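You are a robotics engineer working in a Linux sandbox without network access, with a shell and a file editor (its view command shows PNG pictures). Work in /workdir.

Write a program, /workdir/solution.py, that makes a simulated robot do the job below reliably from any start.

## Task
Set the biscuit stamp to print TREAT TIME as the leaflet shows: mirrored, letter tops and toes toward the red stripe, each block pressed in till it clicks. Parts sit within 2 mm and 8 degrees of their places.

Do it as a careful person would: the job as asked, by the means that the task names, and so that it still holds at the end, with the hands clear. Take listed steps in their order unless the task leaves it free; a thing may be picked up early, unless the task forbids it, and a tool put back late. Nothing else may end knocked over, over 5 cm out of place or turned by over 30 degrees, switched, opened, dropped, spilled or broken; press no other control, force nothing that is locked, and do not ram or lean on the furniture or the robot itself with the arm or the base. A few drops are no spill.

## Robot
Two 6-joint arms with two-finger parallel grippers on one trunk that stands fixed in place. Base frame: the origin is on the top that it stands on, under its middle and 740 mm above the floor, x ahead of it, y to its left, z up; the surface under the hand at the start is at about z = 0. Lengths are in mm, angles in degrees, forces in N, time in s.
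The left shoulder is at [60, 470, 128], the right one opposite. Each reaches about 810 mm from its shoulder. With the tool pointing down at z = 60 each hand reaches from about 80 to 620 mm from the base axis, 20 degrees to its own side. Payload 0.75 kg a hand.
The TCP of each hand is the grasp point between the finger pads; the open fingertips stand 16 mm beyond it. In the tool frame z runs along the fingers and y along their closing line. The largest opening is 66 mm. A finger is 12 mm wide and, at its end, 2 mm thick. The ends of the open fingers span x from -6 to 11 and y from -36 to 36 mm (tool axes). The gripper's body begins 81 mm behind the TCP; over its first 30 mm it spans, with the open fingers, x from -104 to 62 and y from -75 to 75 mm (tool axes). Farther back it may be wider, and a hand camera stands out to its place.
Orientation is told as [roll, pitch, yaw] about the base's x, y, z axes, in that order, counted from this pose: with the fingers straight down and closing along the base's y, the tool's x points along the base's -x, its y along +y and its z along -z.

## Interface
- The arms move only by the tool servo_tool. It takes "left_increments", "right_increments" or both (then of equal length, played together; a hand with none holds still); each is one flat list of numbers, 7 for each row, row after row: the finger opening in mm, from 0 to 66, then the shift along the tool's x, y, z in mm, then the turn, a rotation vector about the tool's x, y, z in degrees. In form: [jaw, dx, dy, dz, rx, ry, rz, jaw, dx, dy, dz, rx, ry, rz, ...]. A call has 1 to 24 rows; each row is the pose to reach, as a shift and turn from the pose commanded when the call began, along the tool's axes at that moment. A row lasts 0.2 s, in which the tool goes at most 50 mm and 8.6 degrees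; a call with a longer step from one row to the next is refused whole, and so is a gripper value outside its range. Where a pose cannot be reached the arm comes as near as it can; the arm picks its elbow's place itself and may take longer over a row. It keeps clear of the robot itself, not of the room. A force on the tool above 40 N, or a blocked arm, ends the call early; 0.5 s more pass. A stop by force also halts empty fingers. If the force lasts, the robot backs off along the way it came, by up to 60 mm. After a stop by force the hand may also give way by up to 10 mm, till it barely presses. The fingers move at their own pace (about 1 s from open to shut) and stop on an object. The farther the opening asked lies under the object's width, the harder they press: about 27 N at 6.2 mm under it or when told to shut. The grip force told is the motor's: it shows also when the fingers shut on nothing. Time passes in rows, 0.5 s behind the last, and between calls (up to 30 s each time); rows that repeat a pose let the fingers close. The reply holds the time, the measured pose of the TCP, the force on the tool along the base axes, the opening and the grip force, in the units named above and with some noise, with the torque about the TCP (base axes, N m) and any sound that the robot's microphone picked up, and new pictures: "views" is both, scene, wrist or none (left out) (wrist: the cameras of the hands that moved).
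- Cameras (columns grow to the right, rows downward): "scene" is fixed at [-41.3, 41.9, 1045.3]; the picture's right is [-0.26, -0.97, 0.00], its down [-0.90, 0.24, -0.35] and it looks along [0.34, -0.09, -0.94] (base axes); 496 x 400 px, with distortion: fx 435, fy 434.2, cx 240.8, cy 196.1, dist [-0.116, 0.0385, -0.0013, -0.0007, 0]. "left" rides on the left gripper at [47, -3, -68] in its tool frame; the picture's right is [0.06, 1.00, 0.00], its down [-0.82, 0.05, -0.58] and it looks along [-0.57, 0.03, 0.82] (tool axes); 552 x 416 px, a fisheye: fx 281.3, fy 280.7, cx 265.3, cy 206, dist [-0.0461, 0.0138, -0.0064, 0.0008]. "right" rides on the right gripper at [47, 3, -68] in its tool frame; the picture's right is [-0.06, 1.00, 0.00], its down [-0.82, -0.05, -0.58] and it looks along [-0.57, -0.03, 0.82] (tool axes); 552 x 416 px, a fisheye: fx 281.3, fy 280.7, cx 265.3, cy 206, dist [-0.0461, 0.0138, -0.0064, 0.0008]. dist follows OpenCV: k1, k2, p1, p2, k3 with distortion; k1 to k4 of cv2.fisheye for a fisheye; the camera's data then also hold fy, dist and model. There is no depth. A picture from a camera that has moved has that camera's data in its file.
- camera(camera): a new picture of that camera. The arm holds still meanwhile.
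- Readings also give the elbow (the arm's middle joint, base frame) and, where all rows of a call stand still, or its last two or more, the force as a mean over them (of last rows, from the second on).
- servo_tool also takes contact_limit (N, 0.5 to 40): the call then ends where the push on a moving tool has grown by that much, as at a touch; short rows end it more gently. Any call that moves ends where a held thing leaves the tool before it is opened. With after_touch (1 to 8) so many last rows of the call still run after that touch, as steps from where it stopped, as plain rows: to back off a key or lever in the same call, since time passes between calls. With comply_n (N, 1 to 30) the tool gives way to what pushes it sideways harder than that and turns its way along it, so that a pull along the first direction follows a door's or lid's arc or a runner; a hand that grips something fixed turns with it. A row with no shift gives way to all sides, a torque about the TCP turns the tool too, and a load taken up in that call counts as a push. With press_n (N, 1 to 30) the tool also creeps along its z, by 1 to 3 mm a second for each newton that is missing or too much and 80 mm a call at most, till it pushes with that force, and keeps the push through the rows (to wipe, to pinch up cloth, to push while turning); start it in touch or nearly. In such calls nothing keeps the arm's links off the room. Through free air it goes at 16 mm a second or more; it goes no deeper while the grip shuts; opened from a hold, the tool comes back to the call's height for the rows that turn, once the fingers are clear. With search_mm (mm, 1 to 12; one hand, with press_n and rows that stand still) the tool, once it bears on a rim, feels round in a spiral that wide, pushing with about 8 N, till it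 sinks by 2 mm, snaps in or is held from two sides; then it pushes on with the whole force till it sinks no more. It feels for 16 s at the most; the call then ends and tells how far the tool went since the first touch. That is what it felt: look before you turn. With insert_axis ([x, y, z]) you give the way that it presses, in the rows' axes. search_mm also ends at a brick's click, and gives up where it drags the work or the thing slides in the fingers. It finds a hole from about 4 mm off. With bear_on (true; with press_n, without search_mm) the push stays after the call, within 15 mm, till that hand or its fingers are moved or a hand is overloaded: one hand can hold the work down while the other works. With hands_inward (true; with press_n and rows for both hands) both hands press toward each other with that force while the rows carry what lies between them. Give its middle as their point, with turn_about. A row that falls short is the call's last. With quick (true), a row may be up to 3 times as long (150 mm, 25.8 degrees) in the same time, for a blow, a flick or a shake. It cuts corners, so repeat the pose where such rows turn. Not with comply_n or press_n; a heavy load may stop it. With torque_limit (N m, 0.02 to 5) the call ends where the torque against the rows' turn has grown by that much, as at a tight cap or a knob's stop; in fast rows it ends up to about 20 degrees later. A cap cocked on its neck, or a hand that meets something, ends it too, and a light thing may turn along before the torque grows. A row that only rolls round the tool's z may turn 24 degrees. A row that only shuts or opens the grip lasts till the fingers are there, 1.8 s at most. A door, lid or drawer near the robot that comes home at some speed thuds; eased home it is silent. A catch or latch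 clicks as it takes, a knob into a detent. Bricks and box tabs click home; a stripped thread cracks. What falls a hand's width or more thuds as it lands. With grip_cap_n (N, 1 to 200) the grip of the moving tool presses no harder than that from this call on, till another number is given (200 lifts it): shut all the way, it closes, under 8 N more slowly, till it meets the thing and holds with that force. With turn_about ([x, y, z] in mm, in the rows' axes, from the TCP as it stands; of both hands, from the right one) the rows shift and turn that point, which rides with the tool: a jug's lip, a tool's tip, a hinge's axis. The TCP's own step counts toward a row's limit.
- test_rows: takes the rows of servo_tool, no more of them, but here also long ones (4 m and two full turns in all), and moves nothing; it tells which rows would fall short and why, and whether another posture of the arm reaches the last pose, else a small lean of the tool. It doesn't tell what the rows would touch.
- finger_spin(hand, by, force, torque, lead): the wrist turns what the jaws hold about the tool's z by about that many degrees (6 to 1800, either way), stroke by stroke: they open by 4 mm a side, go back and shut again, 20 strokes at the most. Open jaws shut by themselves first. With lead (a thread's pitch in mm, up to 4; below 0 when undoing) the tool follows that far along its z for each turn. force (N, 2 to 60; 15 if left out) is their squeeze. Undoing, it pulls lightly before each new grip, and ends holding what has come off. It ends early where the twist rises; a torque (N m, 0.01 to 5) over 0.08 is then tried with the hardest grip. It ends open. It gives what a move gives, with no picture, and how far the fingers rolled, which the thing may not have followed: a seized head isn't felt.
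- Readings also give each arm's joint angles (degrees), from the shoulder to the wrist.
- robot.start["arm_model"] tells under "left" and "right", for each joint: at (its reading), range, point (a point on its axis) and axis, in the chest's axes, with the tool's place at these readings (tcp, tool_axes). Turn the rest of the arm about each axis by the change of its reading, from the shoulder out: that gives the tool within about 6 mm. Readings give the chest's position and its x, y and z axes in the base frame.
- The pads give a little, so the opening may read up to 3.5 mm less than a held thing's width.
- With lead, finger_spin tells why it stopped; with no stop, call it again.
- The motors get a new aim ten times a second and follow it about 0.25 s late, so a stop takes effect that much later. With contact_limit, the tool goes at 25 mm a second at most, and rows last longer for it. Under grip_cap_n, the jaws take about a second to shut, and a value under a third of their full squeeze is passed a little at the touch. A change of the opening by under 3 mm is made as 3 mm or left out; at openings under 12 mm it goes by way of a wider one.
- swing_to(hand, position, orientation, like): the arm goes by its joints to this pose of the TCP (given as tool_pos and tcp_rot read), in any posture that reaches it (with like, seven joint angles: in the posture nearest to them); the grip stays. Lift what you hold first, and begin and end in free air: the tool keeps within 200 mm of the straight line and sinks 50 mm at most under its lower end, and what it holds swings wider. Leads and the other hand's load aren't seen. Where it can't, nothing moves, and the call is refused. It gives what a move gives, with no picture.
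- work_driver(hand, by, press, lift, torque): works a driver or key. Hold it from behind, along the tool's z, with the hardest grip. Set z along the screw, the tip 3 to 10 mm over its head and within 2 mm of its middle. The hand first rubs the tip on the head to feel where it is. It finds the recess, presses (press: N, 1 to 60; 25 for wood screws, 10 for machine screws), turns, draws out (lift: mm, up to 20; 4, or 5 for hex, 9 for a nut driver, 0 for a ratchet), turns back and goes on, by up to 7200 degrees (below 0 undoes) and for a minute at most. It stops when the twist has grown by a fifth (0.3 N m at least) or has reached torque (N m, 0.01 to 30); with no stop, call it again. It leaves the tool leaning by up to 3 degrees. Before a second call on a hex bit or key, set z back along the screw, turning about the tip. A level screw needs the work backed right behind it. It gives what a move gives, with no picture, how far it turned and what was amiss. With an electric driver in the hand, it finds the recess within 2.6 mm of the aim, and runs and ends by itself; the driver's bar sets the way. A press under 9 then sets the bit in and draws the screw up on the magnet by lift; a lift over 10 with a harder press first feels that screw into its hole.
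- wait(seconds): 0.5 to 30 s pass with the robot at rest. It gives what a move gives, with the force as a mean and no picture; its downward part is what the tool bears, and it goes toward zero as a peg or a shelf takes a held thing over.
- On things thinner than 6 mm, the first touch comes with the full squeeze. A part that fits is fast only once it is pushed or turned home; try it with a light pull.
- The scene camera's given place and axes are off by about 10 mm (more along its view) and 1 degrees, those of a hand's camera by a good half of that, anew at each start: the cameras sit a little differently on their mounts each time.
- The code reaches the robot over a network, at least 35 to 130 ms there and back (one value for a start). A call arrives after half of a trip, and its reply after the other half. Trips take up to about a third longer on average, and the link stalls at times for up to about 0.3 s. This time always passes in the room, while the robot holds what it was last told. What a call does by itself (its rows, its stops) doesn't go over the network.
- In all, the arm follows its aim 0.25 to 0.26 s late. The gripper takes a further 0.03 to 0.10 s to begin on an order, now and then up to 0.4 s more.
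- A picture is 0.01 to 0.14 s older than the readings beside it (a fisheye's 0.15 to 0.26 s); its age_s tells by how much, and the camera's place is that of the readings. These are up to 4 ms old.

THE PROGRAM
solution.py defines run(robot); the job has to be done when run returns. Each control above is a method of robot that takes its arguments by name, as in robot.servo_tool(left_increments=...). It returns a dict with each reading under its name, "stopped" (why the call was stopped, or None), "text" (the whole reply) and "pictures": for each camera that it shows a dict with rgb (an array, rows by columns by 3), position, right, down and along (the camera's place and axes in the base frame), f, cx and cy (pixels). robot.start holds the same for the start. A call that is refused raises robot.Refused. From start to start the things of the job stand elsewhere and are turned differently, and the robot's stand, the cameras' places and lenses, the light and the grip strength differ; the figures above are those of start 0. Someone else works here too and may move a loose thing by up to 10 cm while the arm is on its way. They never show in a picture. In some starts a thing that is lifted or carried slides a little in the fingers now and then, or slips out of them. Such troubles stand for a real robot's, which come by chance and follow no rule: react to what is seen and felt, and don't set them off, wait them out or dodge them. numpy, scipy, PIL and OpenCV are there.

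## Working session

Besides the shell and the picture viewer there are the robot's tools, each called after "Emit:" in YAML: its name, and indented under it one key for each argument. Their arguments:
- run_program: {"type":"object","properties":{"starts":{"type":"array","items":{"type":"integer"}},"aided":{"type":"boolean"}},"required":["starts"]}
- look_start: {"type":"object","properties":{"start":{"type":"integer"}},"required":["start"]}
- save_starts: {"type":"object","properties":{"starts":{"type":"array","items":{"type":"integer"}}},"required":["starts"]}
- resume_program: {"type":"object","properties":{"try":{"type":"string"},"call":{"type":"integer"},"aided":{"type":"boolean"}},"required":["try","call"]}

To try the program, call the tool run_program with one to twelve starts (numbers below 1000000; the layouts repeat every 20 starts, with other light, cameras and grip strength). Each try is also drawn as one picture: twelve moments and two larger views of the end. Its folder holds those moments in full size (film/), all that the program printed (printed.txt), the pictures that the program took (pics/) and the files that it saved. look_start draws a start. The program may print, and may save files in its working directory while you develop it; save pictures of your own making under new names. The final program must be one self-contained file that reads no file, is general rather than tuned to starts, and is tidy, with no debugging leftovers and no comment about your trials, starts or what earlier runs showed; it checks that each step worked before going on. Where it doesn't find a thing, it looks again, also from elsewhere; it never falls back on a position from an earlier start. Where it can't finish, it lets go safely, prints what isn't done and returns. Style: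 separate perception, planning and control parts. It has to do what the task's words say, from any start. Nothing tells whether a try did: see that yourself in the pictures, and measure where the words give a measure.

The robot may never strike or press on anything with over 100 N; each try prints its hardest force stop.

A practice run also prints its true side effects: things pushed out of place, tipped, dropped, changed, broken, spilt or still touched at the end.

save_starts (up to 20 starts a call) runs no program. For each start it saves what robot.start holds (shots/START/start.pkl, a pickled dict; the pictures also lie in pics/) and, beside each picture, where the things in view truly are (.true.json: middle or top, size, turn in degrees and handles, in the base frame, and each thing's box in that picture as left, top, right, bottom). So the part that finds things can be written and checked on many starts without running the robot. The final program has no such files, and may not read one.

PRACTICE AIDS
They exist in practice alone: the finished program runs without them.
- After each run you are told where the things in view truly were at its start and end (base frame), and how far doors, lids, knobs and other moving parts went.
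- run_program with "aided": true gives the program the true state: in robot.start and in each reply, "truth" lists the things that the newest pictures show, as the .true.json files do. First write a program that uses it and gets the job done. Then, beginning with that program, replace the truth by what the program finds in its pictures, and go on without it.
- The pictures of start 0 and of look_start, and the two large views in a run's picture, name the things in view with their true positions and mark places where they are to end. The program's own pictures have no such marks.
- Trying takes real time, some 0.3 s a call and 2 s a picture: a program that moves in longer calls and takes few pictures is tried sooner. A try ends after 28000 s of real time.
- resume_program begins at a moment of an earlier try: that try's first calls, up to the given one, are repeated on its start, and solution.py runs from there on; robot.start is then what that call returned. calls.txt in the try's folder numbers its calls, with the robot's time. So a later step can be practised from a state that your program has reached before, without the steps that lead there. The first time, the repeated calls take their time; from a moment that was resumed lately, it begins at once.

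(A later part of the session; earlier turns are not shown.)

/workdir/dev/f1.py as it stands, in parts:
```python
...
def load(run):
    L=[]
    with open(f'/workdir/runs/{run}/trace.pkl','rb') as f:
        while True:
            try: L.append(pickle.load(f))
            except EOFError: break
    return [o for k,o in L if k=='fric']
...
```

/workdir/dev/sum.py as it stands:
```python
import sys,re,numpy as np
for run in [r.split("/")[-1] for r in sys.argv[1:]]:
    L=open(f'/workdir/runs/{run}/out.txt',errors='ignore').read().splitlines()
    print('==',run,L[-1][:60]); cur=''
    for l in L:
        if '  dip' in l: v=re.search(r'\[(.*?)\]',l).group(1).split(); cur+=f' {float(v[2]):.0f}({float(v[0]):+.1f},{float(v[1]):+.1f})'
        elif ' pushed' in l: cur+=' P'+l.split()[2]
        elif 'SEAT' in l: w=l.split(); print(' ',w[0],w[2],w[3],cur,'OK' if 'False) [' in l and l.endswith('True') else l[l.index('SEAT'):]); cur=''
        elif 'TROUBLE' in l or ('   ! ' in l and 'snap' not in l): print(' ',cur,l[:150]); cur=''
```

```bash
cd /workdir && cat dev/common.py; python - <<'E'
import json,glob,numpy as np
np.set_printoptions(precision=2,suppress=True)
fs=sorted(glob.glob('/workdir/shots/*/pics/000_scene.json'),key=lambda f:int(f.split('/')[3]))+sorted(glob.glob('/workdir/runs/02[01]*/pics/000_scene.json'))
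for f in fs:
    d=json.load(open(f)); print(f.split('/')[3],np.round(d['position']).astype(int),np.array(d['along']),round(d['f']))
E
```

```text
import sys,glob,pickle,json,time
for f in sorted(glob.glob('/workdir/src/*.py'))+['/workdir/dev/trace.py']:
    exec(compile(open(f).read(),f,'exec'))
def trace(*a): pass
def dump(*a): pass
def loadpic(f):
    d=json.load(open(f[:-4]+'.json')); d['rgb']=cv2.imread(f)[...,::-1].copy(); return Picture(d)
def bgr(p): return np.ascontiguousarray(np.clip(p.rgb[...,::-1],0,255).astype(np.uint8))
def grid(ims,cols):
    ims=list(ims)
    while len(ims)%cols: ims.append(ims[0]*0)
    return np.vstack([np.hstack(ims[i:i+cols]) for i in range(0,len(ims),cols)])
def dots(im,px,s=1,col=(0,255,0),off=(0,0)):
    for u in px:
        if abs(u).max()<5000: cv2.circle(im,tuple(np.rint(((u-off+.5)*s-.5)*8).astype(int)),6,col,-1,cv2.LINE_AA,3)
def toolT(o,h):
    r=o[h+'_tcp_rot'];return pose(o[h+'_tool_pos'],turn(r[2]*Z)@turn(r[1]*Y)@turn(r[0]*X)@FINGERS_DOWN)
def start(s): return pickle.load(open(f'/workdir/shots/{s}/start.pkl','rb'))
0 [ -41   42 1045] [ 0.34 -0.09 -0.94] 435
1 [   1 -218 1009] [ 0.25  0.09 -0.96] 467
2 [ 20 120 969] [ 0.25 -0.14 -0.96] 371
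3 [-207  524  635] [ 0.53 -0.62 -0.57] 487
4 [ -76 -198  937] [ 0.37  0.14 -0.92] 487
5 [  27 -280  958] [ 0.26  0.27 -0.93] 475
6 [-142  -49 1000] [ 0.41  0.08 -0.91] 487
7 [ -93 -219 1345] [ 0.25  0.15 -0.96] 487
8 [-370 -658 1033] [ 0.43  0.55 -0.71] 487
9 [  61   88 1037] [ 0.16 -0.16 -0.97] 304
10 [  92  137 1015] [ 0.22 -0.03 -0.98] 411
11 [-24  12 992] [ 0.25 -0.03 -0.97] 387
12 [-60  11 998] [ 0.29 -0.01 -0.96] 408
13 [ -16  -40 1068] [ 0.22 -0.02 -0.97] 369
14 [  54 -114 1062] [ 0.22  0.02 -0.98] 459
15 [ -14   94 1005] [ 0.18 -0.16 -0.97] 328
16 [ 77 110 980] [ 0.17 -0.27 -0.95] 395
17 [ -35   94 1030] [ 0.27 -0.04 -0.96] 388
18 [-111 -173 1322] [ 0.27  0.12 -0.96] 487
19 [-144   62 1340] [ 0.29 -0.06 -0.96] 487
100 [ -65   62 1034] [ 0.37 -0.11 -0.92] 444
101 [-224 -307 1295] [ 0.38  0.15 -0.91] 487
102 [-112  -21  939] [ 0.43  0.   -0.9 ] 487
103 [ -14 -136 1015] [ 0.31  0.1  -0.95] 468
104 [ 79  85 955] [ 0.18 -0.19 -0.96] 366
105 [-133 -178 1306] [ 0.31  0.08 -0.95] 487
106 [  24  -49 1048] [ 0.18  0.03 -0.98] 393
107 [-136  -23  969] [ 0.4   0.01 -0.92] 479
108 [-107   37 1009] [ 0.28  0.02 -0.96] 412
109 [-197  448  743] [ 0.46 -0.57 -0.68] 459
110 [ -78  306 1273] [ 0.3  -0.21 -0.93] 487
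111 [ -10 -218  972] [ 0.28  0.24 -0.93] 416
112 [-226 -113 1307] [ 0.38  0.08 -0.92] 487
113 [  58 -362 1050] [ 0.19  0.3  -0.93] 376
114 [  68 -190 1057] [ 0.25  0.09 -0.97] 464
115 [-129 -144  988] [ 0.37  0.12 -0.92] 487
116 [-103 -184 1331] [ 0.27  0.06 -0.96] 487
117 [-199    7 1338] [ 0.33  0.02 -0.94] 487
118 [-298  427  634] [ 0.58 -0.57 -0.58] 487
119 [  15  -13 1036] [ 0.22  0.04 -0.97] 391
120 [  27   68 1061] [ 0.3  -0.14 -0.94] 424
121 [  17 -102 1022] [ 0.19  0.   -0.98] 419
122 [ -88  -11 1316] [ 0.29 -0.01 -0.96] 487
123 [-151   53 1335] [ 0.32 -0.07 -0.94] 487
124 [ -94  164 1266] [ 0.27 -0.21 -0.94] 487
125 [ 37  16 996] [ 0.22 -0.06 -0.97] 388
126 [-162 -207 1342] [ 0.31  0.16 -0.94] 487
127 [  60  -80 1029] [ 0.17  0.07 -0.98] 413
128 [  44  -52 1017] [ 0.18  0.11 -0.98] 417
129 [  66  -83 1061] [ 0.12  0.   -0.99] 410
130 [  88  113 1026] [ 0.22  0.02 -0.97] 398
131 [  65 -217  991] [ 0.18  0.23 -0.96] 403
132 [-105    5  981] [ 0.35 -0.01 -0.94] 427
133 [-586  507  952] [ 0.64 -0.43 -0.63] 487
134 [  29   87 1048] [ 0.3  -0.15 -0.94] 405
135 [  17   52 1019] [ 0.15 -0.1  -0.98] 320
136 [ -80 -111 1339] [ 0.25  0.02 -0.97] 487
137 [-187 -136 1355] [ 0.36  0.15 -0.92] 487
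138 [ -76 -140  970] [ 0.33  0.08 -0.94] 487
139 [  34  142 1070] [ 0.21 -0.06 -0.98] 378
020_start13 [ -16  -40 1068] [ 0.22 -0.02 -0.97] 369
020_start17 [ -35   94 1030] [ 0.27 -0.04 -0.96] 388
020_start18 [-111 -173 1322] [ 0.27  0.12 -0.96] 487
020_start19 [-144   62 1340] [ 0.29 -0.06 -0.96] 487
020_start26 [   0   91 1045] [ 0.21 -0.06 -0.97] 396
020_start33 [-322  411  716] [ 0.59 -0.5  -0.64] 472
020_start41 [-209 -263 1308] [ 0.35  0.12 -0.93] 487
020_start52 [-100   40 1374] [ 0.25 -0.   -0.97] 487
021_start60 [-142   70 1380] [ 0.36 -0.1  -0.93] 487
021_start61 [ -72 -231 1352] [ 0.24  0.09 -0.97] 487
021_start62 [-204  120 1269] [ 0.35 -0.11 -0.93] 487
021_start63 [  30    2 1029] [ 0.23 -0.05 -0.97] 347
021_start64 [ 87 -78 982] [ 0.12 -0.03 -0.99] 368
021_start65 [-481 1113 1001] [ 0.47 -0.71 -0.53] 487
021_start67 [-201  526  628] [ 0.48 -0.66 -0.58] 452
021_start68 [-55  30 997] [ 0.21 -0.01 -0.98] 382
021_start69 [ -14  -33 1042] [ 0.21 -0.04 -0.98] 372
021_start70 [ 121  -24 1007] [ 0.18  0.08 -0.98] 412
021_start71 [ -20 -202  973] [ 0.29  0.22 -0.93] 424
021_start74 [ -41   13 1034] [ 0.34 -0.04 -0.94] 425
```

```bash
cd /workdir && grep -n "TROUBLE" runs/021_start71/out.txt runs/021_start63/out.txt runs/021_start62/out.txt; grep "PLAN\|SETDOWN\|SEAT\|TROUBLE" runs/021_start71/out.txt | cut -c1-150 | tail -22; tail -25 runs/021_start71/out.txt | cut -c1-150
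```

```text
runs/021_start71/out.txt:310:597 TROUBLE the left arm was stopped on its way
runs/021_start63/out.txt:66:180 TROUBLE the left arm was stopped on its way
runs/021_start62/out.txt:115:260 TROUBLE the block didn't click into its pocket
runs/021_start62/out.txt:155:328 TROUBLE the block didn't click into its pocket
runs/021_start62/out.txt:191:383 TROUBLE the block didn't click into its pocket
runs/021_start62/out.txt:231:446 TROUBLE the block didn't go into its pocket
runs/021_start62/out.txt:318:597 TROUBLE the block didn't go into its pocket
898 PLAN left on edge None [158.99 147.04  24.  ] width 17.0 lean -40 yaw -9 att 1 cramped 0
911  SETDOWN on edge [158.63 126.89  24.  ] lean -38 yaw 0 onward True cost 1023.02
918 PLAN left on edge T [159.67 126.37  24.  ] width 17.0 lean -40 yaw 0 att 2 cramped 0
926  SETDOWN on edge [158.29 106.9   24.  ] lean -37 yaw 0 onward True cost 1020.85
934 PLAN left on edge T [157.53 106.61  24.  ] width 17.0 lean -40 yaw 0 att 3 cramped 0
942  SETDOWN on edge [157.95  86.9   24.  ] lean -37 yaw 0 onward True cost 1019.24
950 PLAN left on edge T [157.55  87.67  24.  ] width 17.0 lean -40 yaw 0 att 4 cramped 0
960  SETDOWN on edge [157.95  86.9   24.  ] lean -37 yaw 0 onward True cost 1018.8
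967 PLAN left on edge T [156.99  86.88  24.  ] width 17.0 lean -40 yaw 0 att 5 cramped 0
977  SETDOWN on edge [157.95  86.9   24.  ] lean -37 yaw 0 onward True cost 1018.9
985 PLAN left on edge T [157.85  87.36  24.  ] width 17.0 lean -40 yaw 0 att 6 cramped 0
994  SETDOWN on edge [157.95  86.9   24.  ] lean -37 yaw 0 onward True cost 1020.16
1001 PLAN left on edge T [157.89  87.47  24.  ] width 17.0 lean -40 yaw 1 att 7 cramped 0
1009  SETDOWN on edge [157.95  86.9   24.  ] lean -37 yaw 0 onward True cost 1018.54
1017 PLAN left on edge T [158.09  88.55  24.  ] width 17.0 lean -40 yaw 0 att 8 cramped 0
1026  SETDOWN on edge [157.95  86.9   24.  ] lean -38 yaw 0 onward True cost 1018.81
1033 PLAN left on edge T [158.73  86.64  24.  ] width 17.0 lean -40 yaw 0 att 9 cramped 0
1042  SETDOWN on edge [157.95  86.9   24.  ] lean -37 yaw 0 onward True cost 1019.07
1049 PLAN left on edge T [158.09  86.95  24.  ] width 17.0 lean -40 yaw 0 att 10 cramped 0
1057  SETDOWN on edge [157.95  86.9   24.  ] lean -38 yaw 0 onward True cost 1018.76
1065 PLAN left on edge T [159.31  85.81  24.  ] width 17.0 lean -40 yaw 1 att 11 cramped 0
1074  SETDOWN on edge [157.95  86.9   24.  ] lean -38 yaw 0 onward True cost 1019.41
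1067   identify [107.34 140.67] upright [108.44 156.97  14.42] 0.17 whole False
1070   at [ 0.47 -0.03  1.11] 0.37 F [-0.1  0.   2.9] op 33.0 0.0
1072   at [0.23 0.17 0.68] 0.28 F [ 0.9 -1.5 -0.5] op 15.9 33.4
1073 -- 11 set 0 sure 0 unsure held cpu 66
1074   held [ 5.54 -0.25 12.74] moved [ 1.36 -0.25 -0.61] [ 0.32 -2.12 -0.88] rating 1.66 1.0
1074   glyph None [(0.84, 'T', 0), (0.82, 'I', 0)] e 0.91
1074  SETDOWN on edge [157.95  86.9   24.  ] lean -38 yaw 0 onward True cost 1019.41
1076   mark [0. 0.]
1076   glyph ('T', False) [(0.88, 'T', 0), (0.8, 'I', 0)] e 0.91
1076   identify [106.8  147.38] upright [108.29 165.45  14.64] 0.14 whole False
1078   at [-0.25 -0.04  1.47] 0.29 F [-1.9  0.9  3.9] op 15.9 33.1
1081 -- 11 set 1 sure 0 unsure  cpu 66
1112 -- 11 set 1 sure 0 unsure  cpu 67
1144 -- 11 set 1 sure 1 unsure  cpu 67
1150   identify [117.5  -38.71] on edge [110.24 -30.38  23.12] -0.04 whole False
1150   identify [ 50.   -33.71] inverted [ 38.4  -36.86  10.33] 0.07 whole True
1150   identify [145.   148.79] flat [153.6  161.75   8.54] -0.55 whole False
1150 -- 11 set 1 sure 0 unsure  cpu 69
1182 -- 11 set 1 sure 0 unsure  cpu 69
1212 -- 11 set 1 sure 1 unsure  cpu 70
1218   identify [ 50.  -31.8] inverted [ 34.18 -41.48  10.48] -0.01 whole True
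1218   identify [145.  140.7] flat [147.65 147.69  20.84] -0.53 whole False
1218 -- 11 set 1 sure 0 unsure  cpu 70
1250 -- 11 set 1 sure 1 unsure  cpu 71
1255 -- 11 set 1 sure 0 unsure  cpu 71
```

```bash
cd /workdir && awk '$1>=870 && $1<=935' runs/021_start71/out.txt | cut -c1-160; echo; awk '$1>=575 && $1<=612' runs/021_start71/out.txt | cut -c1-160;  echo; awk '$1>=165 && $1<=190' runs/021_start63/out.txt | cut -c1-160
```

```text
870   at [ 0.13  0.18 -0.5 ] 0.34 F [ 1.6 -3.8 -3.7] op 22.8 32.9
871   dip [ 0.22 -0.33  2.48] F [-0.8  0.8  1.4] clicked False
872 pushed 14 [ 1.1 -2.9 16.3] [242.22  67.26  63.81] False
874    ! None snap 
874 pushed 22 [ 4.4 -7.2 24.6] [242.22  67.    62.61] True
878   bar [-0.28 -0.02  0.25  0.58 -0.24  0.25] 0.77 58 marks (9, 0) rating 149
878 SEAT 3 I ('I', False) [(0.95, 'I', 0), (0.82, 'T', 1)] clicked True
878 -- 11 set 1 sure 0 unsure  cpu 48
878 PLAN left on edge None [115.25 217.51  12.82] width 25.0 lean 0 yaw -169 att 0 cramped 0
882   refit [115.27 217.18  13.17] moved [ 0.02 -0.32  0.35] 0.27 rating 0.93 1.0
882   identify [118.02 103.04] flat [114.99 103.88   8.59] -0.53 whole False
886   at [ 0.32 -0.19  0.35] 0.36 F [-0.6 -1.1  3. ] op 39.9 0.0
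887   at [ 0.5  -0.73  0.3 ] 0.47 F [ 0.  -0.4  0.2] op 24.0 32.9
888 -- 11 set 0 sure 0 unsure held cpu 48
889   held [ 2.76 -2.17 13.59] moved [-0.41 -0.17  0.31] [ 0.01  0.31 -0.23] rating 1.8 0.98
889  SETDOWN on edge [158.97 146.89  24.  ] lean 0 yaw -100 onward True cost 1045.35
892   held [ 2.64 -2.08 13.66] moved [-0.12  0.09  0.06] [-0.31  0.82 -0.02] rating 1.84 0.93
895   at [-0.02  0.29  1.13] 0.38 F [0.7 0.2 2.4] op 24.0 32.9
898 -- 11 set 1 sure 0 unsure  cpu 49
898 PLAN left on edge None [158.99 147.04  24.  ] width 17.0 lean -40 yaw -9 att 1 cramped 0
903   refit [156.04 146.19  25.49] moved [-2.95 -0.85  1.49] 1.0 rating 0.94 0.87
903   glyph ('T', False) [(0.88, 'T', 0), (0.76, 'I', 0)] e 0.82
903   identify [106.28  98.81] upright [104.82  81.59  14.68] 0.07 whole False
903   identify [131.28 156.31] inverted [144.9 145.5  22.7] -0.71 whole True
903   identify [111.28 203.81] inverted [117.02 224.18  10.71] 0.05 whole False
907   at [ 0.67  0.99 -0.31] 0.69 F [0.  4.4 0.4] op 33.0 0.0
908   at [0.93 0.74 0.33] 0.76 F [-0.6  2.8  1.1] op 15.9 33.5
910 -- 11 set 0 sure 0 unsure held cpu 50
911   held [ 4.78 -0.11 12.59] moved [ 0.38 -0.11 -0.11] [ 0.25 -2.09 -0.66] rating 1.46 0.9
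911   glyph ('T', False) [(0.89, 'T', 0), (0.81, 'I', 0)] e 0.91
911  SETDOWN on edge [158.63 126.89  24.  ] lean -38 yaw 0 onward True cost 1023.02
913   mark [0.2  0.01]
913   glyph ('T', False) [(0.91, 'T', 0), (0.8, 'I', 0)] e 0.91
913   identify [108.96 188.4 ] inverted [111.66 208.92  10.44] 0.18 whole False
916   at [ 1.   -0.59  1.04] 0.4 F [-1.5  1.9  5.2] op 15.9 32.6
918 -- 11 set 1 sure 0 unsure  cpu 51
918 PLAN left on edge T [159.67 126.37  24.  ] width 17.0 lean -40 yaw 0 att 2 cramped 0
920   refit [159.54 126.26  25.3 ] moved [-0.13 -0.11  1.3 ] 0.73 rating 0.96 0.83
920   glyph ('T', False) [(0.86, 'T', 0), (0.79, 'I', 0)] e 0.82
920   identify [108.7  182.68] inverted [110.35 205.89  11.01] 0.15 whole False
923   at [ 0.33 -0.12 -0.47] 0.34 F [-0.3 -1.   2.8] op 33.0 0.0
924   at [ 0.28 -0.25 -0.55] 0.35 F [0.7 1.2 0. ] op 15.9 31.9
926 -- 11 set 0 sure 0 unsure held cpu 51
926   held [ 4.91 -0.2  11.58] moved [ 1.6  -0.2  -0.84] [ 0.35 -3.18 -0.49] rating 1.6 0.98
926   glyph None [(0.84, 'T', 0), (0.82, 'I', 0)] e 0.91
926  SETDOWN on edge [158.29 106.9   24.  ] lean -37 yaw 0 onward True cost 1020.85
928   mark [-0.2  -0.01]
928   glyph ('T', False) [(0.87, 'T', 0), (0.8, 'I', 0)] e 0.91
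928   identify [107.63 165.87] inverted [111.09 187.34  10.64] 0.13 whole False
931   at [-0.75 -0.27  1.48] 0.31 F [-2.   2.  10.2] op 15.9 32.9
934 -- 11 set 1 sure 0 unsure  cpu 52
934 PLAN left on edge T [157.53 106.61  24.  ] width 17.0 lean -40 yaw 0 att 3 cramped 0

575 -- 7 set 4 sure 0 unsure held cpu 39
576   held [ 2.93 -0.07 13.87] moved [-0.93 -0.07  0.72] [ 0.35 -0.8  -0.4 ] rating 1.77 0.9
576  SETDOWN flat [337.92  83.84  20.5 ] lean 1 yaw -160 onward True cost 1029.55
578   held [ 3.   -0.12 13.59] moved [ 0.08 -0.05 -0.28] [-0.05  0.1  -0.18] rating 1.95 0.99
578   identify [291.9   50.27] on edge [286.6   45.17  24.  ] -0.34 whole False
581   at [ 0.83 -1.    1.03] 0.15 F [-0.1 -1.1  2.7] op 22.8 32.3
583 -- 7 set 5 sure 0 unsure  cpu 39
583 PLAN left flat None [338.8   82.88  20.5 ] width 24.0 lean -40 yaw -159 att 1 cramped 0
587   refit [338.99  82.29  19.95] moved [ 0.19 -0.59 -0.55] 0.09 rating 0.98 1.0
587   glyph ('paw', False) [(0.99, 'paw', 0), (0.47, 'A', 1)] e 0.81
589   at [-0.44 -0.15  0.34] 0.23 F [ 0.8 -0.7  1.9] op 39.9 0.0
590   at [-0.52 -0.11  0.17] 0.24 F [-1.7  1.1  0.3] op 22.8 33.6
592 -- 7 set 4 sure 0 unsure held cpu 40
593   held [ 3.92 -0.11 13.01] moved [-0.13 -0.11  0.23] [-0.08 -1.23 -0.18] rating 1.85 0.93
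593   glyph ('paw', False) [(0.98, 'paw', 0), (0.41, 'bone', 0)] e 0.92
593  SETDOWN upright [322.25  44.1   26.5 ] lean 40 yaw -180 onward True cost 65.47
597    ! stopped in row 17 (left hand): the held thing left the tool; the commanded pose is now the measured one None 
597 TROUBLE the left arm was stopped on its way
600 -- 7 set 4 sure 1 unsure  cpu 40
605   identify [317.54  48.01] upright [317.54  43.48  26.49] 1.23 whole True
605   glyph ('paw', True) [(0.99, 'paw', 1), (0.45, 'paw', 0)] e 0.85
605 -- 7 set 5 sure 0 unsure  cpu 40
605 PLAN left upright paw [317.54  43.48  26.49] width 24.0 lean 0 yaw 0 att 0 cramped 0
609   refit [317.11  42.63  26.47] moved [-0.43 -0.85 -0.02] 1.18 rating 1.06 0.82
609   glyph ('paw', False) [(0.96, 'paw', 0), (0.45, 'paw', 1)] e 0.93
609   identify [372.36  70.77] on edge [372.07  75.56  24.  ] -1.0 whole False
612   at [-0.73 -0.56  0.18] 0.18 F [ 0.5 -0.2  1.7] op 39.6 0.1

168   refit [416.72 193.05  21.26] moved [-0.16 -0.59 -0.16] 0.48 rating 0.92 0.81
168   glyph ('E', False) [(0.96, 'E', 0), (0.54, 'R', 0)] e 0.75
168   identify [372.07 279.79] flat [367.78 306.27  20.13] 0.23 whole False
172   at [-0.12  0.74 -0.57] 0.56 F [ 2.9 -3.6 -0.4] op 40.2 0.0
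173   at [-0.17  0.73 -0.64] 0.57 F [-0.4 -0.5 -0.8] op 22.6 32.8
174 -- 0 set 11 sure 0 unsure held cpu 20
175   held [ 3.55  0.08 12.46] moved [0.   0.08 0.28] [-0.14 -0.3  -0.32] rating 0.91 0.62
175   glyph ('E', False) [(0.94, 'E', 0), (0.47, 'R', 0)] e 0.89
175  SETDOWN upright [352.14 157.33  26.5 ] lean 40 yaw 20 onward True cost 69.18
180    ! stopped in row 19 (left hand): the held thing left the tool; the commanded pose is now the measured one None 
180 TROUBLE the left arm was stopped on its way
182 -- 0 set 11 sure 1 unsure  cpu 20
186   identify [380.42 167.17] flat [376.21 167.26  21.72] 0.98 whole True
186 -- 0 set 12 sure 0 unsure  cpu 20
186 PLAN left flat None [255.62 174.49  21.25] width 24.0 lean -40 yaw 10 att 0 cramped 0
190   refit [255.69 174.2   20.8 ] moved [ 0.07 -0.29 -0.45] 0.17 rating 0.88 0.82
190   glyph ('T', False) [(0.94, 'T', 0), (0.83, 'I', 0)] e 0.74
```

```bash
cd /workdir && python dev/sum.py 021_start62 | cut -c1-220 | head -24; awk '$1>=238 && $1<=275' runs/021_start62/out.txt | cut -c1-160; head -22 runs/021_start62/out.txt | cut -c1-150
```

```text
== 021_start62 1272 -- 12 set 0 sure 0 unsure  cpu 64
  210 2 M  2(-0.1,+0.6) P14 OK
   5(-0.2,-0.3) P14 P22 260 TROUBLE the block didn't click into its pocket
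   6(-0.2,-0.5) 6(+0.4,-0.0) 6(-0.1,+1.1) 6(-0.1,+0.7) 6(-0.6,+0.3) 6(-0.1,-0.3) 6(+1.3,-0.1) 5(-2.3,-0.2) P14 P22 328 TROUBLE the block didn't click into its pocket
   6(-0.4,-0.4) 6(+0.0,+0.1) 6(+0.1,+0.8) 6(+0.0,-0.6) 5(+0.6,-0.2) 5(-1.4,+0.0) P14 P22 383 TROUBLE the block didn't click into its pocket
   6(-0.3,-0.6) 6(+0.8,+0.1) 6(-0.4,+0.4) 6(+0.1,-0.1) 5(-0.5,+0.3) 6(-0.4,+1.7) 6(+0.4,-1.0) 6(-0.0,+0.5) 5(+0.3,+0.4) 446 TROUBLE the block didn't go into its pocket
  518 8 E  1(+0.1,-0.0) P14 OK
   10(+0.5,-0.1) 5(-0.2,+0.2) 5(-0.6,-0.6) 5(-0.4,+0.1) 5(+0.1,-0.2) 6(+0.9,+0.0) 5(-0.3,+0.4) 5(+0.0,+0.6) 5(-0.2,-0.8) 597 TROUBLE the block didn't go into its pocket
  634 1 E  9(+1.4,-0.4) 2(-0.3,+0.0) P14 OK
  712 7 A  8(+1.2,+0.1) 1(-0.3,-0.5) P14 P22 OK
  767 5 bone  2(+0.1,+0.2) P14 OK
  819 10 T  1(+0.6,+0.2) P14 P22 OK
  848 0 paw  10(+1.9,-0.7) 2(+0.6,-0.5) P14 OK
  922 4 T  9(-1.6,+0.5) 2(+0.5,+0.0) P14 OK
  1015 6 T  8(-0.4,+0.1) 1(-0.1,+0.2) P14 OK
  1103 11 paw  8(-1.8,+0.1) 6(+1.0,+0.1) 1(-0.3,-0.4) P14 OK
  1179 9 R  10(+0.3,-0.1) 2(+0.1,+0.0) P14 OK
  1272 3 I  9(-1.1,+0.1) 1(-0.5,+0.3) P14 OK
239   at [-0.37  0.5  -1.3 ] 0.24 F [ 3.1 -3.6 -2.6] op 40.0 0.0
241   at [-0.53  0.36 -1.13] 0.21 F [ 3.3 -2.8  0.3] op 22.9 33.0
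242 -- 1 set 10 sure 0 unsure held cpu 23
243   held [ 3.03  0.8  13.37] moved [-0.54  0.8   1.51] [-0.42  0.32  0.47] rating 1.72 0.97
243   glyph ('paw', False) [(0.96, 'paw', 0), (0.41, 'A', 1)] e 0.87
250   mark [0.52 0.34]
250   glyph ('paw', False) [(0.97, 'paw', 0), (0.41, 'A', 1)] e 0.87
250   bar [-1.73  0.64  0.93  0.09  0.02  0.  ] 0.91 299 marks (0, 0) rating 268
254   at [ 0.03 -0.08  0.51] 0.38 F [0.5 0.7 2.1] op 22.9 32.9
256   dip [-0.23 -0.29  4.71] F [-2.4  4.2 10.9] clicked False
257 pushed 14 [ 1.5 -3.6 24.4] [229.95 130.14  69.54] False
259 pushed 22 [ 1.6 -4.1 31.3] [229.89 130.04  69.08] False
260 TROUBLE the block didn't click into its pocket
262 -- 1 set 10 sure 0 unsure held cpu 23
263   mark [-0.23  0.61]
263   held [ 3.48  0.78 12.24] moved [ 0.45 -0.02 -1.13] [0.   1.16 0.09] rating 1.22 0.8
263   glyph ('paw', False) [(0.98, 'paw', 0), (0.45, 'A', 1)] e 0.86
263  SETDOWN upright [145.88  91.94  26.5 ] lean -1 yaw -100 onward True cost 28.83
266   mark [-0.21  0.3 ]
266   held [ 3.41  0.74 12.27] moved [-0.07 -0.05  0.03] [-0.27  0.3   0.23] rating 1.74 0.8
266   glyph ('paw', False) [(0.98, 'paw', 0), (0.45, 'A', 1)] e 0.86
269   at [0.19 0.01 0.98] 0.18 F [ 0.5 -1.7  2.4] op 22.9 32.7
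271 -- 1 set 11 sure 0 unsure  cpu 24
271 PLAN left upright paw [146.02  91.86  26.5 ] width 24.0 lean 0 yaw -101 att 2 cramped 0
274   refit [145.97  92.19  26.86] moved [-0.05  0.33  0.36] 0.59 rating 1.22 0.99
274   glyph ('paw', False) [(0.97, 'paw', 0), (0.44, 'paw', 1)] e 0.92
14 calview left [ -0.34 -15.32   1.49  -1.07  -2.09   4.44] 0.98 421
18 calview left [ 0.85  0.11  0.93  2.54 -1.64  0.03] 0.96 273
21 calview left [ 0.84  0.09  0.22 -0.7  -0.31  0.  ] 0.98 400
23 calview left [ 0.16  0.83 -0.64 -0.53 -0.02  0.02] 0.91 391
28 calview left [-1.28  0.13 -1.26  0.67  0.14  0.14] 0.98 365
32 calview left [-0.31 -1.    0.02  1.08 -0.28 -0.05] 0.98 252
36 calview left [-0.43  0.65  0.14  0.22 -0.26 -0.05] 0.92 349
40 calview left [-0.29 -0.11  0.24 -0.43 -0.4   0.12] 0.97 376
40 misfit 0.41
40 cal left [ 0.    0.03  0.15 -2.51  1.29 -1.22  0.49  0.4   0.34] [234.59  34.96  43.  ] -89.3
51 calview right [ 8.55  1.94 -0.05  0.63 -0.71 -2.35] 0.97 416
54 calview right [ 0.11 -0.14 -0.71  0.94 -0.27  0.16] 0.99 277
58 calview right [ 0.07  0.67 -0.36 -0.74 -0.38 -0.07] 1.0 404
60 calview right [ 0.01  1.58 -0.19 -0.03  0.09 -0.04] 0.93 399
66 calview right [-0.04  0.41  0.6   0.4   0.06 -0.04] 0.98 389
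69 calview right [-0.22  0.21  0.47  1.06  0.13  0.02] 0.94 227
74 calview right [-0.31 -0.02  0.1   0.44  0.18  0.12] 0.99 360
77 calview right [ 0.03 -0.03  0.3  -0.95  0.08  0.07] 0.99 389
77 misfit 0.27
77 cal right [ 0.13  0.05 -0.04  1.05 -0.71 -1.67  0.37 -0.32 -0.17] [231.23  32.43  43.  ] -89.67
77 -- 0 set 0 sure 0 unsure  cpu 10
105 -- 0 set 0 sure 12 unsure  cpu 10
```

```bash
cd /workdir && cat dev/t40.py; grep -n "PLAN\|TROUBLE\|SEAT\| bar \|held " runs/021_start62/out.txt | awk -F: '{print $2}' | awk '$1>=180 && $1<=650' | cut -c1-140
```

```text
exec(open('/workdir/dev/ld.py').read())
run=sys.argv[1]; ts=[float(x) for x in sys.argv[2:]]
P=run_pics(run); L=load_trace(run); S=[d for k,d in L if k=='state']
ims=[]
for t in ts:
    p=min(P,key=lambda p:abs(p.call['reply']['t']-t))
    s=[d for d in S if d['t']<=p.call['reply']['t']+.1][-1]; s2=[d for d in S if d['t']>p.call['reply']['t']][0]
    w=s['world']; g=s['grasp']
    load=inverse(p.frame)@p.tool@g[1] if g else None
    fit=fit_bar(p,inverse(p.frame)@w['bar'],w['filled'],load)
    c=p.project((inverse(p.frame)@p.tool)[:3,3])+[0,-10]
    im,o=crop(p,c,110,3)
    for u in p.project(carry(fit.frame,BAR_EDGES.points)): cv2.circle(im,tuple(int(v) for v in np.rint(((u-o+.5)*3-.5)*8)),8,(0,255,0),-1,cv2.LINE_AA,3)
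    if g:
        ol,cr=BLOCK_EDGES.seen_from(load)
        for u in p.project(carry(load,BLOCK_EDGES.points))[ol]: cv2.circle(im,tuple(int(v) for v in np.rint(((u-o+.5)*3-.5)*8)),6,(255,0,0),-1,cv2.LINE_AA,3)
        print(t,p.name,'block in bar',untwist(inverse(fit.frame)@load).round(2))
    cv2.putText(im,f'{t}',(4,16),0,.6,(0,255,255)); ims.append(im)
while len(ims)%2: ims.append(ims[0]*0)
cv2.imwrite('v/a.png',np.vstack([np.hstack(ims[i:i+2]) for i in range(0,len(ims),2)]))
184 -- 0 set 11 sure 0 unsure held cpu 20
185   held [ 3.64  0.79 13.4 ] moved [-0.36  0.79  0.69] [ 0.15  1.59 -0.03] rating 1.54 0.83
195   bar [-0.02 -0.76 -0.51  0.02 -0.18 -0.09] 0.99 143 marks (0, 0) rating 142
210   bar [-0.52 -0.54  0.04  0.16 -0.14 -0.04] 0.95 166 marks (1, 0) rating 169
210 SEAT 2 M ('M', False) [(0.98, 'M', 0), (0.7, 'M', 1)] clicked True
210 PLAN left flat None [396.25 205.82  20.35] width 24.0 lean -40 yaw -269 att 0 cramped 0
220 -- 1 set 10 sure 0 unsure held cpu 22
220   held [ 2.63  0.76 12.87] moved [-0.6   0.76  0.18] [ 0.05 -0.99  0.67] rating 0.55 0.47
232 PLAN left upright paw [354.51 153.22  26.5 ] width 24.0 lean 0 yaw 60 att 1 cramped 0
242 -- 1 set 10 sure 0 unsure held cpu 23
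243   held [ 3.03  0.8  13.37] moved [-0.54  0.8   1.51] [-0.42  0.32  0.47] rating 1.72 0.97
250   bar [-1.73  0.64  0.93  0.09  0.02  0.  ] 0.91 299 marks (0, 0) rating 268
260 TROUBLE the block didn't click into its pocket
262 -- 1 set 10 sure 0 unsure held cpu 23
263   held [ 3.48  0.78 12.24] moved [ 0.45 -0.02 -1.13] [0.   1.16 0.09] rating 1.22 0.8
266   held [ 3.41  0.74 12.27] moved [-0.07 -0.05  0.03] [-0.27  0.3   0.23] rating 1.74 0.8
271 PLAN left upright paw [146.02  91.86  26.5 ] width 24.0 lean 0 yaw -101 att 2 cramped 0
280 -- 1 set 10 sure 0 unsure held cpu 24
281   held [ 3.58  0.82 13.71] moved [-0.54  0.82  0.61] [-0.01  0.8   0.04] rating 1.94 0.98
283   bar [-1.24  0.47  0.73  0.07  0.05 -0.06] 0.93 304 marks (0, 0) rating 280
328 TROUBLE the block didn't click into its pocket
330 -- 1 set 10 sure 0 unsure held cpu 25
331   held [ 3.31  0.85 14.16] moved [-0.27  0.04  0.45] [ 0.12  0.66 -0.11] rating 1.53 0.92
334   held [ 3.51  0.79 13.81] moved [ 0.2  -0.06 -0.35] [-0.16 -0.37  0.04] rating 1.91 0.98
339 PLAN left upright paw [146.88  92.75  26.5 ] width 24.0 lean 0 yaw -100 att 3 cramped 0
347 -- 1 set 10 sure 0 unsure held cpu 26
348   held [ 3.38  0.78 13.55] moved [-0.12  0.78  0.54] [-0.14  0.83  0.25] rating 1.93 1.0
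350   bar [-0.52  0.44  0.98  0.03  0.02 -0.07] 0.93 305 marks (0, 0) rating 283
383 TROUBLE the block didn't click into its pocket
385 -- 1 set 10 sure 0 unsure held cpu 26
386   held [ 2.95  0.87 14.12] moved [-0.43  0.09  0.57] [ 0.16 -0.01 -0.08] rating 1.46 0.97
389   held [ 3.15  0.79 13.61] moved [ 0.21 -0.08 -0.51] [-0.09 -0.12 -0.03] rating 1.93 1.0
394 PLAN left upright paw [146.3   91.33  26.5 ] width 24.0 lean 0 yaw -100 att 4 cramped 0
402 -- 1 set 10 sure 0 unsure held cpu 27
403   held [ 4.43  0.79 13.6 ] moved [-0.28  0.79  0.43] [ 0.05  0.99 -0.06] rating 1.91 0.98
405   bar [-0.83 -0.57  1.1   0.03  0.   -0.11] 0.91 302 marks (0, 0) rating 273
446 TROUBLE the block didn't go into its pocket
448 -- 1 set 10 sure 0 unsure held cpu 28
449   held [ 4.3   0.81 13.83] moved [-0.13  0.02  0.23] [-0.18  0.73  0.2 ] rating 1.6 0.98
452   held [ 4.4   0.8  13.73] moved [ 0.1  -0.01 -0.1 ] [-0.06 -0.47  0.01] rating 1.91 1.0
457 PLAN right flat None [ 358.23 -225.05   20.96] width 24.0 lean -40 yaw -260 att 0 cramped 0
473 -- 1 set 10 sure 0 unsure held cpu 29
474   held [ 3.56  0.04 13.81] moved [-0.2   0.04  0.75] [ 0.18 -1.21  0.57] rating 1.44 0.75
485 PLAN right upright E [ 343.66 -167.05   26.5 ] width 24.0 lean 0 yaw -260 att 1 cramped 0
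494 -- 1 set 10 sure 0 unsure held cpu 31
495   held [ 4.06  0.08 14.41] moved [-0.05  0.08  0.99] [-0.21  0.43  0.09] rating 1.57 0.88
503   bar [ 1.24 -0.32 -0.05 -0.02  0.01 -0.04] 0.94 165 marks (0, 0) rating 155
518   bar [ 0.75 -0.09  0.18  0.07  0.05 -0.11] 0.92 192 marks (1, 0) rating 188
518 SEAT 8 E ('E', False) [(0.99, 'E', 0), (0.53, 'R', 0)] clicked True
518 PLAN left flat None [256.41 232.91  21.04] width 24.0 lean -40 yaw -92 att 0 cramped 0
534 -- 2 set 9 sure 0 unsure held cpu 32
535   held [ 3.79  0.86 13.63] moved [-0.57  0.86  0.53] [ 0.36 -0.95  0.3 ] rating 1.77 0.92
546 PLAN left upright E [235.91 232.75  26.5 ] width 24.0 lean 0 yaw -120 att 1 cramped 0
555 -- 2 set 9 sure 0 unsure held cpu 33
556   held [ 3.17  0.78 13.28] moved [ 0.    0.78 -0.03] [ 0.28  0.6  -0.19] rating 1.56 0.9
558   bar [ 0.32  0.07  0.3   0.03  0.05 -0.02] 0.94 253 marks (0, 0) rating 236
597 TROUBLE the block didn't go into its pocket
600 -- 2 set 9 sure 0 unsure held cpu 34
601   held [ 3.27  0.78 13.18] moved [ 0.1  -0.01 -0.1 ] [-0.16  0.04  0.08] rating 1.24 0.8
603   held [ 3.19  0.82 13.19] moved [-0.08  0.04  0.  ] [-0.03  0.05  0.09] rating 1.39 0.82
609 PLAN left upright E [309.9  152.44  26.5 ] width 24.0 lean 0 yaw -80 att 2 cramped 0
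616 -- 2 set 9 sure 0 unsure held cpu 35
617   held [ 4.1   0.81 14.16] moved [-0.07  0.81  0.74] [-0.29  0.72  0.49] rating 1.35 0.8
619   bar [ 0.14 -0.3   0.03  0.06  0.09  0.01] 0.91 243 marks (1, 0) rating 231
634   bar [-0.14 -0.12  0.4   0.23  0.15 -0.03] 0.96 267 marks (3, 0) rating 293
634 SEAT 1 E ('E', False) [(0.98, 'E', 0), (0.57, 'R', 0)] clicked True
634 PLAN right flat None [  84.23 -111.55    9.86] width 24.0 lean -40 yaw -228 att 0 cramped 0
649 PLAN right flat None [ 182.14 -126.69   21.46] width 24.0 lean -48 yaw -249 att 0 cramped 0
```

```bash
cd /workdir && python dev/t40.py 021_start62 250 283 558 619; awk '$1>=283 && $1<=328' runs/021_start62/out.txt | cut -c1-130;  awk '$1>=558 && $1<=634' runs/021_start62/out.txt | grep "at\|dip\|push" | cut -c1-130
```

```text
250.0 169_left block in bar [-98.08  -0.92  37.49  -0.01  -0.13   0.38]
283.0 199_left block in bar [-98.97  -3.87  36.97  -0.61  -0.97   0.12]
558.0 419_left block in bar [-81.38  -1.62  34.54  -0.06  -0.24  -0.32]
619.0 474_left block in bar [-80.19  -0.4   37.49   0.02  -0.87   0.28]
283   mark [-0.  0.]
283   glyph ('paw', False) [(0.98, 'paw', 0), (0.42, 'A', 1)] e 0.87
283   bar [-1.24  0.47  0.73  0.07  0.05 -0.06] 0.93 304 marks (0, 0) rating 280
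288   at [-0.04  0.38 -0.54] 0.56 F [ 3.7 -6.8 -1.6] op 22.9 32.9
290   dip [-0.19 -0.48  5.91] F [-1.7  2.3  8.6] clicked False
292   at [-0.3   0.08  0.64] 0.48 F [-1.5  1.3  2.2] op 22.9 33.4
293   dip [ 0.38 -0.02  5.91] F [-3.1  7.2 10.7] clicked False
294   at [ 0.34  0.29 -0.46] 0.17 F [ 0.2 -0.1 -3.6] op 22.9 32.9
295   dip [-0.08  1.12  5.57] F [-3.   6.2 10.9] clicked False
300   at [0.62 0.44 0.27] 0.22 F [-0.7  2.1 -2.5] op 22.9 32.9
302   dip [-0.11  0.67  5.86] F [-2.5  6.2  9.8] clicked False
307   at [0.42 0.42 0.15] 0.6 F [-0.8  1.7 -1.4] op 22.9 33.0
308   dip [-0.56  0.34  5.56] F [-2.7  7.1  9.3] clicked False
313   at [ 0.19 -0.48  0.23] 0.2 F [ 0.5  0.6 -0.7] op 22.9 33.1
315   dip [-0.06 -0.35  5.7 ] F [-4.5  5.1  9.4] clicked False
318   at [0.31 0.3  0.58] 0.5 F [-0.5  1.8  0.5] op 22.9 33.3
319   dip [ 1.33 -0.15  5.52] F [-3.6  6.2  9.5] clicked False
322   at [ 0.48 -0.03  0.53] 0.39 F [-0.4  0.8  0. ] op 22.9 32.9
324   dip [-2.28 -0.23  4.81] F [-3.   4.7  6. ] clicked False
325 pushed 14 [ 1.7 -3.2 19.8] [230.05 127.85  69.6 ] False
326 pushed 22 [ 1.3 -1.5 24.6] [230.07 127.78  69.38] False
328 TROUBLE the block didn't click into its pocket
558   bar [ 0.32  0.07  0.3   0.03  0.05 -0.02] 0.94 253 marks (0, 0) rating 236
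564   at [-0.44 -0.39 -0.5 ] 0.1 F [ 0.  -0.5  0.7] op 22.9 32.6
565   dip [ 0.53 -0.15  9.77] F [-1.5  1.3  2.1] clicked False
567   at [ 0.21 -0.2   0.04] 0.1 F [ 2.9 -6.5 -1. ] op 22.9 32.6
568   dip [-0.17  0.23  5.45] F [-1.8  1.2  7.5] clicked False
572   at [-0.13 -0.25  0.03] 0.28 F [ 0.1 -1.7 -0.8] op 22.9 32.7
573   dip [-0.56 -0.58  5.21] F [-1.1  2.7  8.8] clicked False
575   at [ 0.03 -0.25 -0.16] 0.08 F [ 1.  -3.8 -0.2] op 22.9 33.1
576   dip [-0.43  0.05  5.07] F [-1.6  2.2  7.5] clicked False
579   at [-0.23 -0.2   0.63] 0.15 F [-0.5  1.7  2.6] op 22.9 32.5
581   dip [ 0.06 -0.23  5.43] F [-0.8  1.   8.2] clicked False
583   at [-0.26  0.19  0.04] 0.1 F [-0.4 -0.3 -0.6] op 22.9 32.8
584   dip [0.94 0.03 6.23] F [-1.4  5.1 11.5] clicked False
586   at [-0.44  0.14 -0.44] 0.12 F [ 0.5 -2.5 -0.7] op 22.9 33.5
588   dip [-0.35  0.36  5.21] F [-2.1  1.6  8.1] clicked False
593   at [ 0.15  0.31 -0.08] 0.37 F [ 0.5 -1.3  0.1] op 22.9 33.3
594   dip [0.01 0.58 5.47] F [-2.7  3.5  9.1] clicked False
596   at [-0.17  0.19 -0.45] 0.4 F [ 1.8 -3.4 -3.3] op 22.9 32.7
597   dip [-0.23 -0.83  5.26] F [-0.6 -0.7  9.6] clicked False
601   held [ 3.27  0.78 13.18] moved [ 0.1  -0.01 -0.1 ] [-0.16  0.04  0.08] rating 1.24 0.8
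603   held [ 3.19  0.82 13.19] moved [-0.08  0.04  0.  ] [-0.03  0.05  0.09] rating 1.39 0.82
606   at [-0.63 -0.4  -0.35] 0.3 F [-1.1  0.1  5.8] op 22.9 32.9
609 PLAN left upright E [309.9  152.44  26.5 ] width 24.0 lean 0 yaw -80 att 2 cramped 0
611   refit [309.63 152.34  27.15] moved [-0.28 -0.1   0.65] 0.78 rating 1.16 0.92
614   at [ 0.68 -0.73  0.46] 0.34 F [ 1.1 -0.6  2.4] op 40.0 0.1
615   at [ 0.95 -0.46  0.43] 0.26 F [-1.2  1.8  0.6] op 22.9 33.1
617   held [ 4.1   0.81 14.16] moved [-0.07  0.81  0.74] [-0.29  0.72  0.49] rating 1.35 0.8
619   bar [ 0.14 -0.3   0.03  0.06  0.09  0.01] 0.91 243 marks (1, 0) rating 231
624   at [0.06 0.07 0.44] 0.14 F [ 0.5  0.3 -1.2] op 22.9 32.6
625   dip [ 1.35 -0.38  8.86] F [-2.2  2.   1.2] clicked False
626   at [0.21 0.42 0.39] 0.18 F [ 3.9 -6.5 -1.2] op 22.9 33.1
628   dip [-0.27  0.03  1.94] F [ 0.  -1.7  2.6] clicked False
629 pushed 14 [ 2.4 -5.9 17.9] [230.21 109.8   64.77] True
634   bar [-0.14 -0.12  0.4   0.23  0.15 -0.03] 0.96 267 marks (3, 0) rating 293
634 PLAN right flat None [  84.23 -111.55    9.86] width 24.0 lean -40 yaw -228 att 0 cramped 0
```

View /workdir/v/a.png

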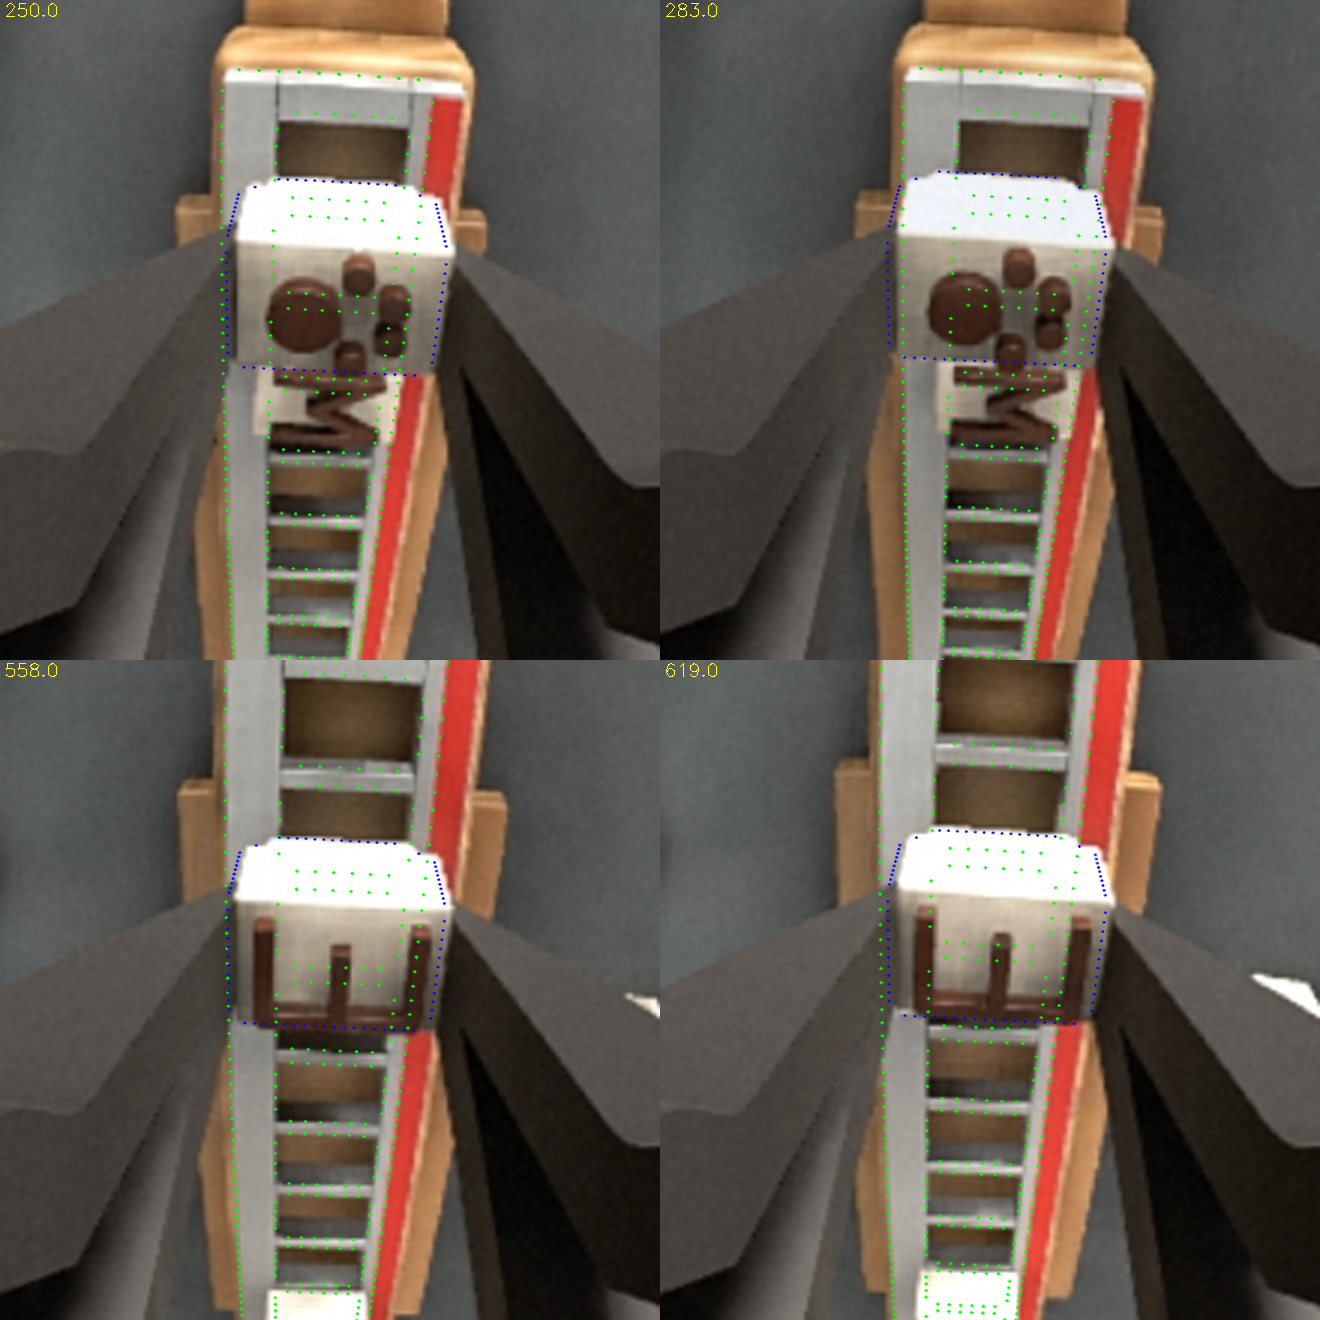

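```bash
cd /workdir && cat dev/t41.py; for r in runs/020_* runs/021_*; do python dev/sum.py $(basename $r) | awk 'NR==1{printf "%s:",$2; next} {n=0; for(i=1;i<=NF;i++) if($i ~ /^[0-7]\(/) n++; printf " %s%s", n, ($NF=="OK"?"":"x")} END{print ""}'; done
```

```text
import sys,re,glob,numpy as np
rows=[]
for d in sorted(glob.glob('/workdir/runs/01[7-9]_start*')+glob.glob('/workdir/runs/02*_start*')):
    try: L=open(d+'/out.txt',errors='ignore').read().splitlines()
    except: continue
    cur=[];hand='';push=[]
    for l in L:
        if 'PLAN' in l: hand=l.split()[2]
        if '  dip' in l:
            v=[float(x) for x in re.search(r'\[(.*?)\]',l).group(1).split()]; F=[float(x) for x in re.search(r'F \[(.*?)\]',l).group(1).split()]
            cur.append((v,F,l.endswith('True')))
        elif ' pushed' in l: push.append(int(l.split()[2]))
        elif ('SEAT' in l or 'TROUBLE' in l) and cur:
            rows.append((d.split('/')[-1],l.split()[0],hand,l.split()[2] if 'SEAT' in l else 'X',cur,push,l.endswith('True'))); cur=[];push=[]
print(len(rows))
n=[sum(1 for v,F,c in r[4] if F[2]>8 and v[2]>4) for r in rows]
print('hard contacts',np.bincount(n))
print('dips',np.bincount([len(r[4]) for r in rows]))
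last=np.array([r[4][-1][0]+[r[4][-1][1][2]] for r in rows if r[6]])
print('last height pct',np.percentile(last[:,2],[0,2,10,25,50,75,90,98,100]).round(1))
print('last xy mean/sd',last[:,:2].mean(0).round(2),last[:,:2].std(0).round(2))
print('push',np.unique([r[5][-1] if r[5] else 0 for r in rows if r[6]],return_counts=True))
for r in rows:
    if len(r[4])>=4: print(r[0],r[1],r[2],r[3],' '.join(f'{v[2]:.1f}({v[0]:+.1f},{v[1]:+.1f}|{F[2]:.0f})' for v,F,c in r[4][:9]),r[5],r[6])
020_start13: 1 1 1 2 1 2 2 2 2 1 1 1
020_start17: 1 2 1 1 1 1 1 1 2 1 1 1
020_start18: 1 1 1 1 1 2 2 1 1 1 1 2
020_start19: 1 2 1 1 1 1 1 1 1 1 1 1
020_start26: 3 1 1 1 2 1 1 1 1 2 1 2
020_start33: 1 1 1 1 1 1 1 1 2 1 1 1
020_start41: 1 2 2 1 3 1 1 1 1 1 1 2
020_start52: 1 1 1 3 2 1 2 2 1 1 1 1
021_start60: 1 1 1 4 2 1 1 2 1 1 1 1
021_start61: 1 1 1 1 1 1 1 1 1 1 1 1
021_start62: 1 1x 8x 6x 9x 1 8x 1 1 1 1 1 1 1 2 1 1
021_start63: 0x 0x 1 1 1 1 1 1 1 3 2 1 1 1
021_start64: 1 1 1 1 1 1 1 1 1 1 1 1
021_start65:
021_start67: 1 1 1 1 1 1 1 1 1 1 1 2
021_start68: 1 3 1 1 1 1 1 1 2 1 1 1
021_start69: 2 4 1 1 1 3 1 1 1 2 2 1
021_start70: 2 2 1 1 1 2 2 1 3 1 1 2
021_start71: 1 1 2 1 1 1 2 0x 0x 1 1 2 2
021_start74: 1 1 3 2 1 2 1 1 1 1 1 2
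```

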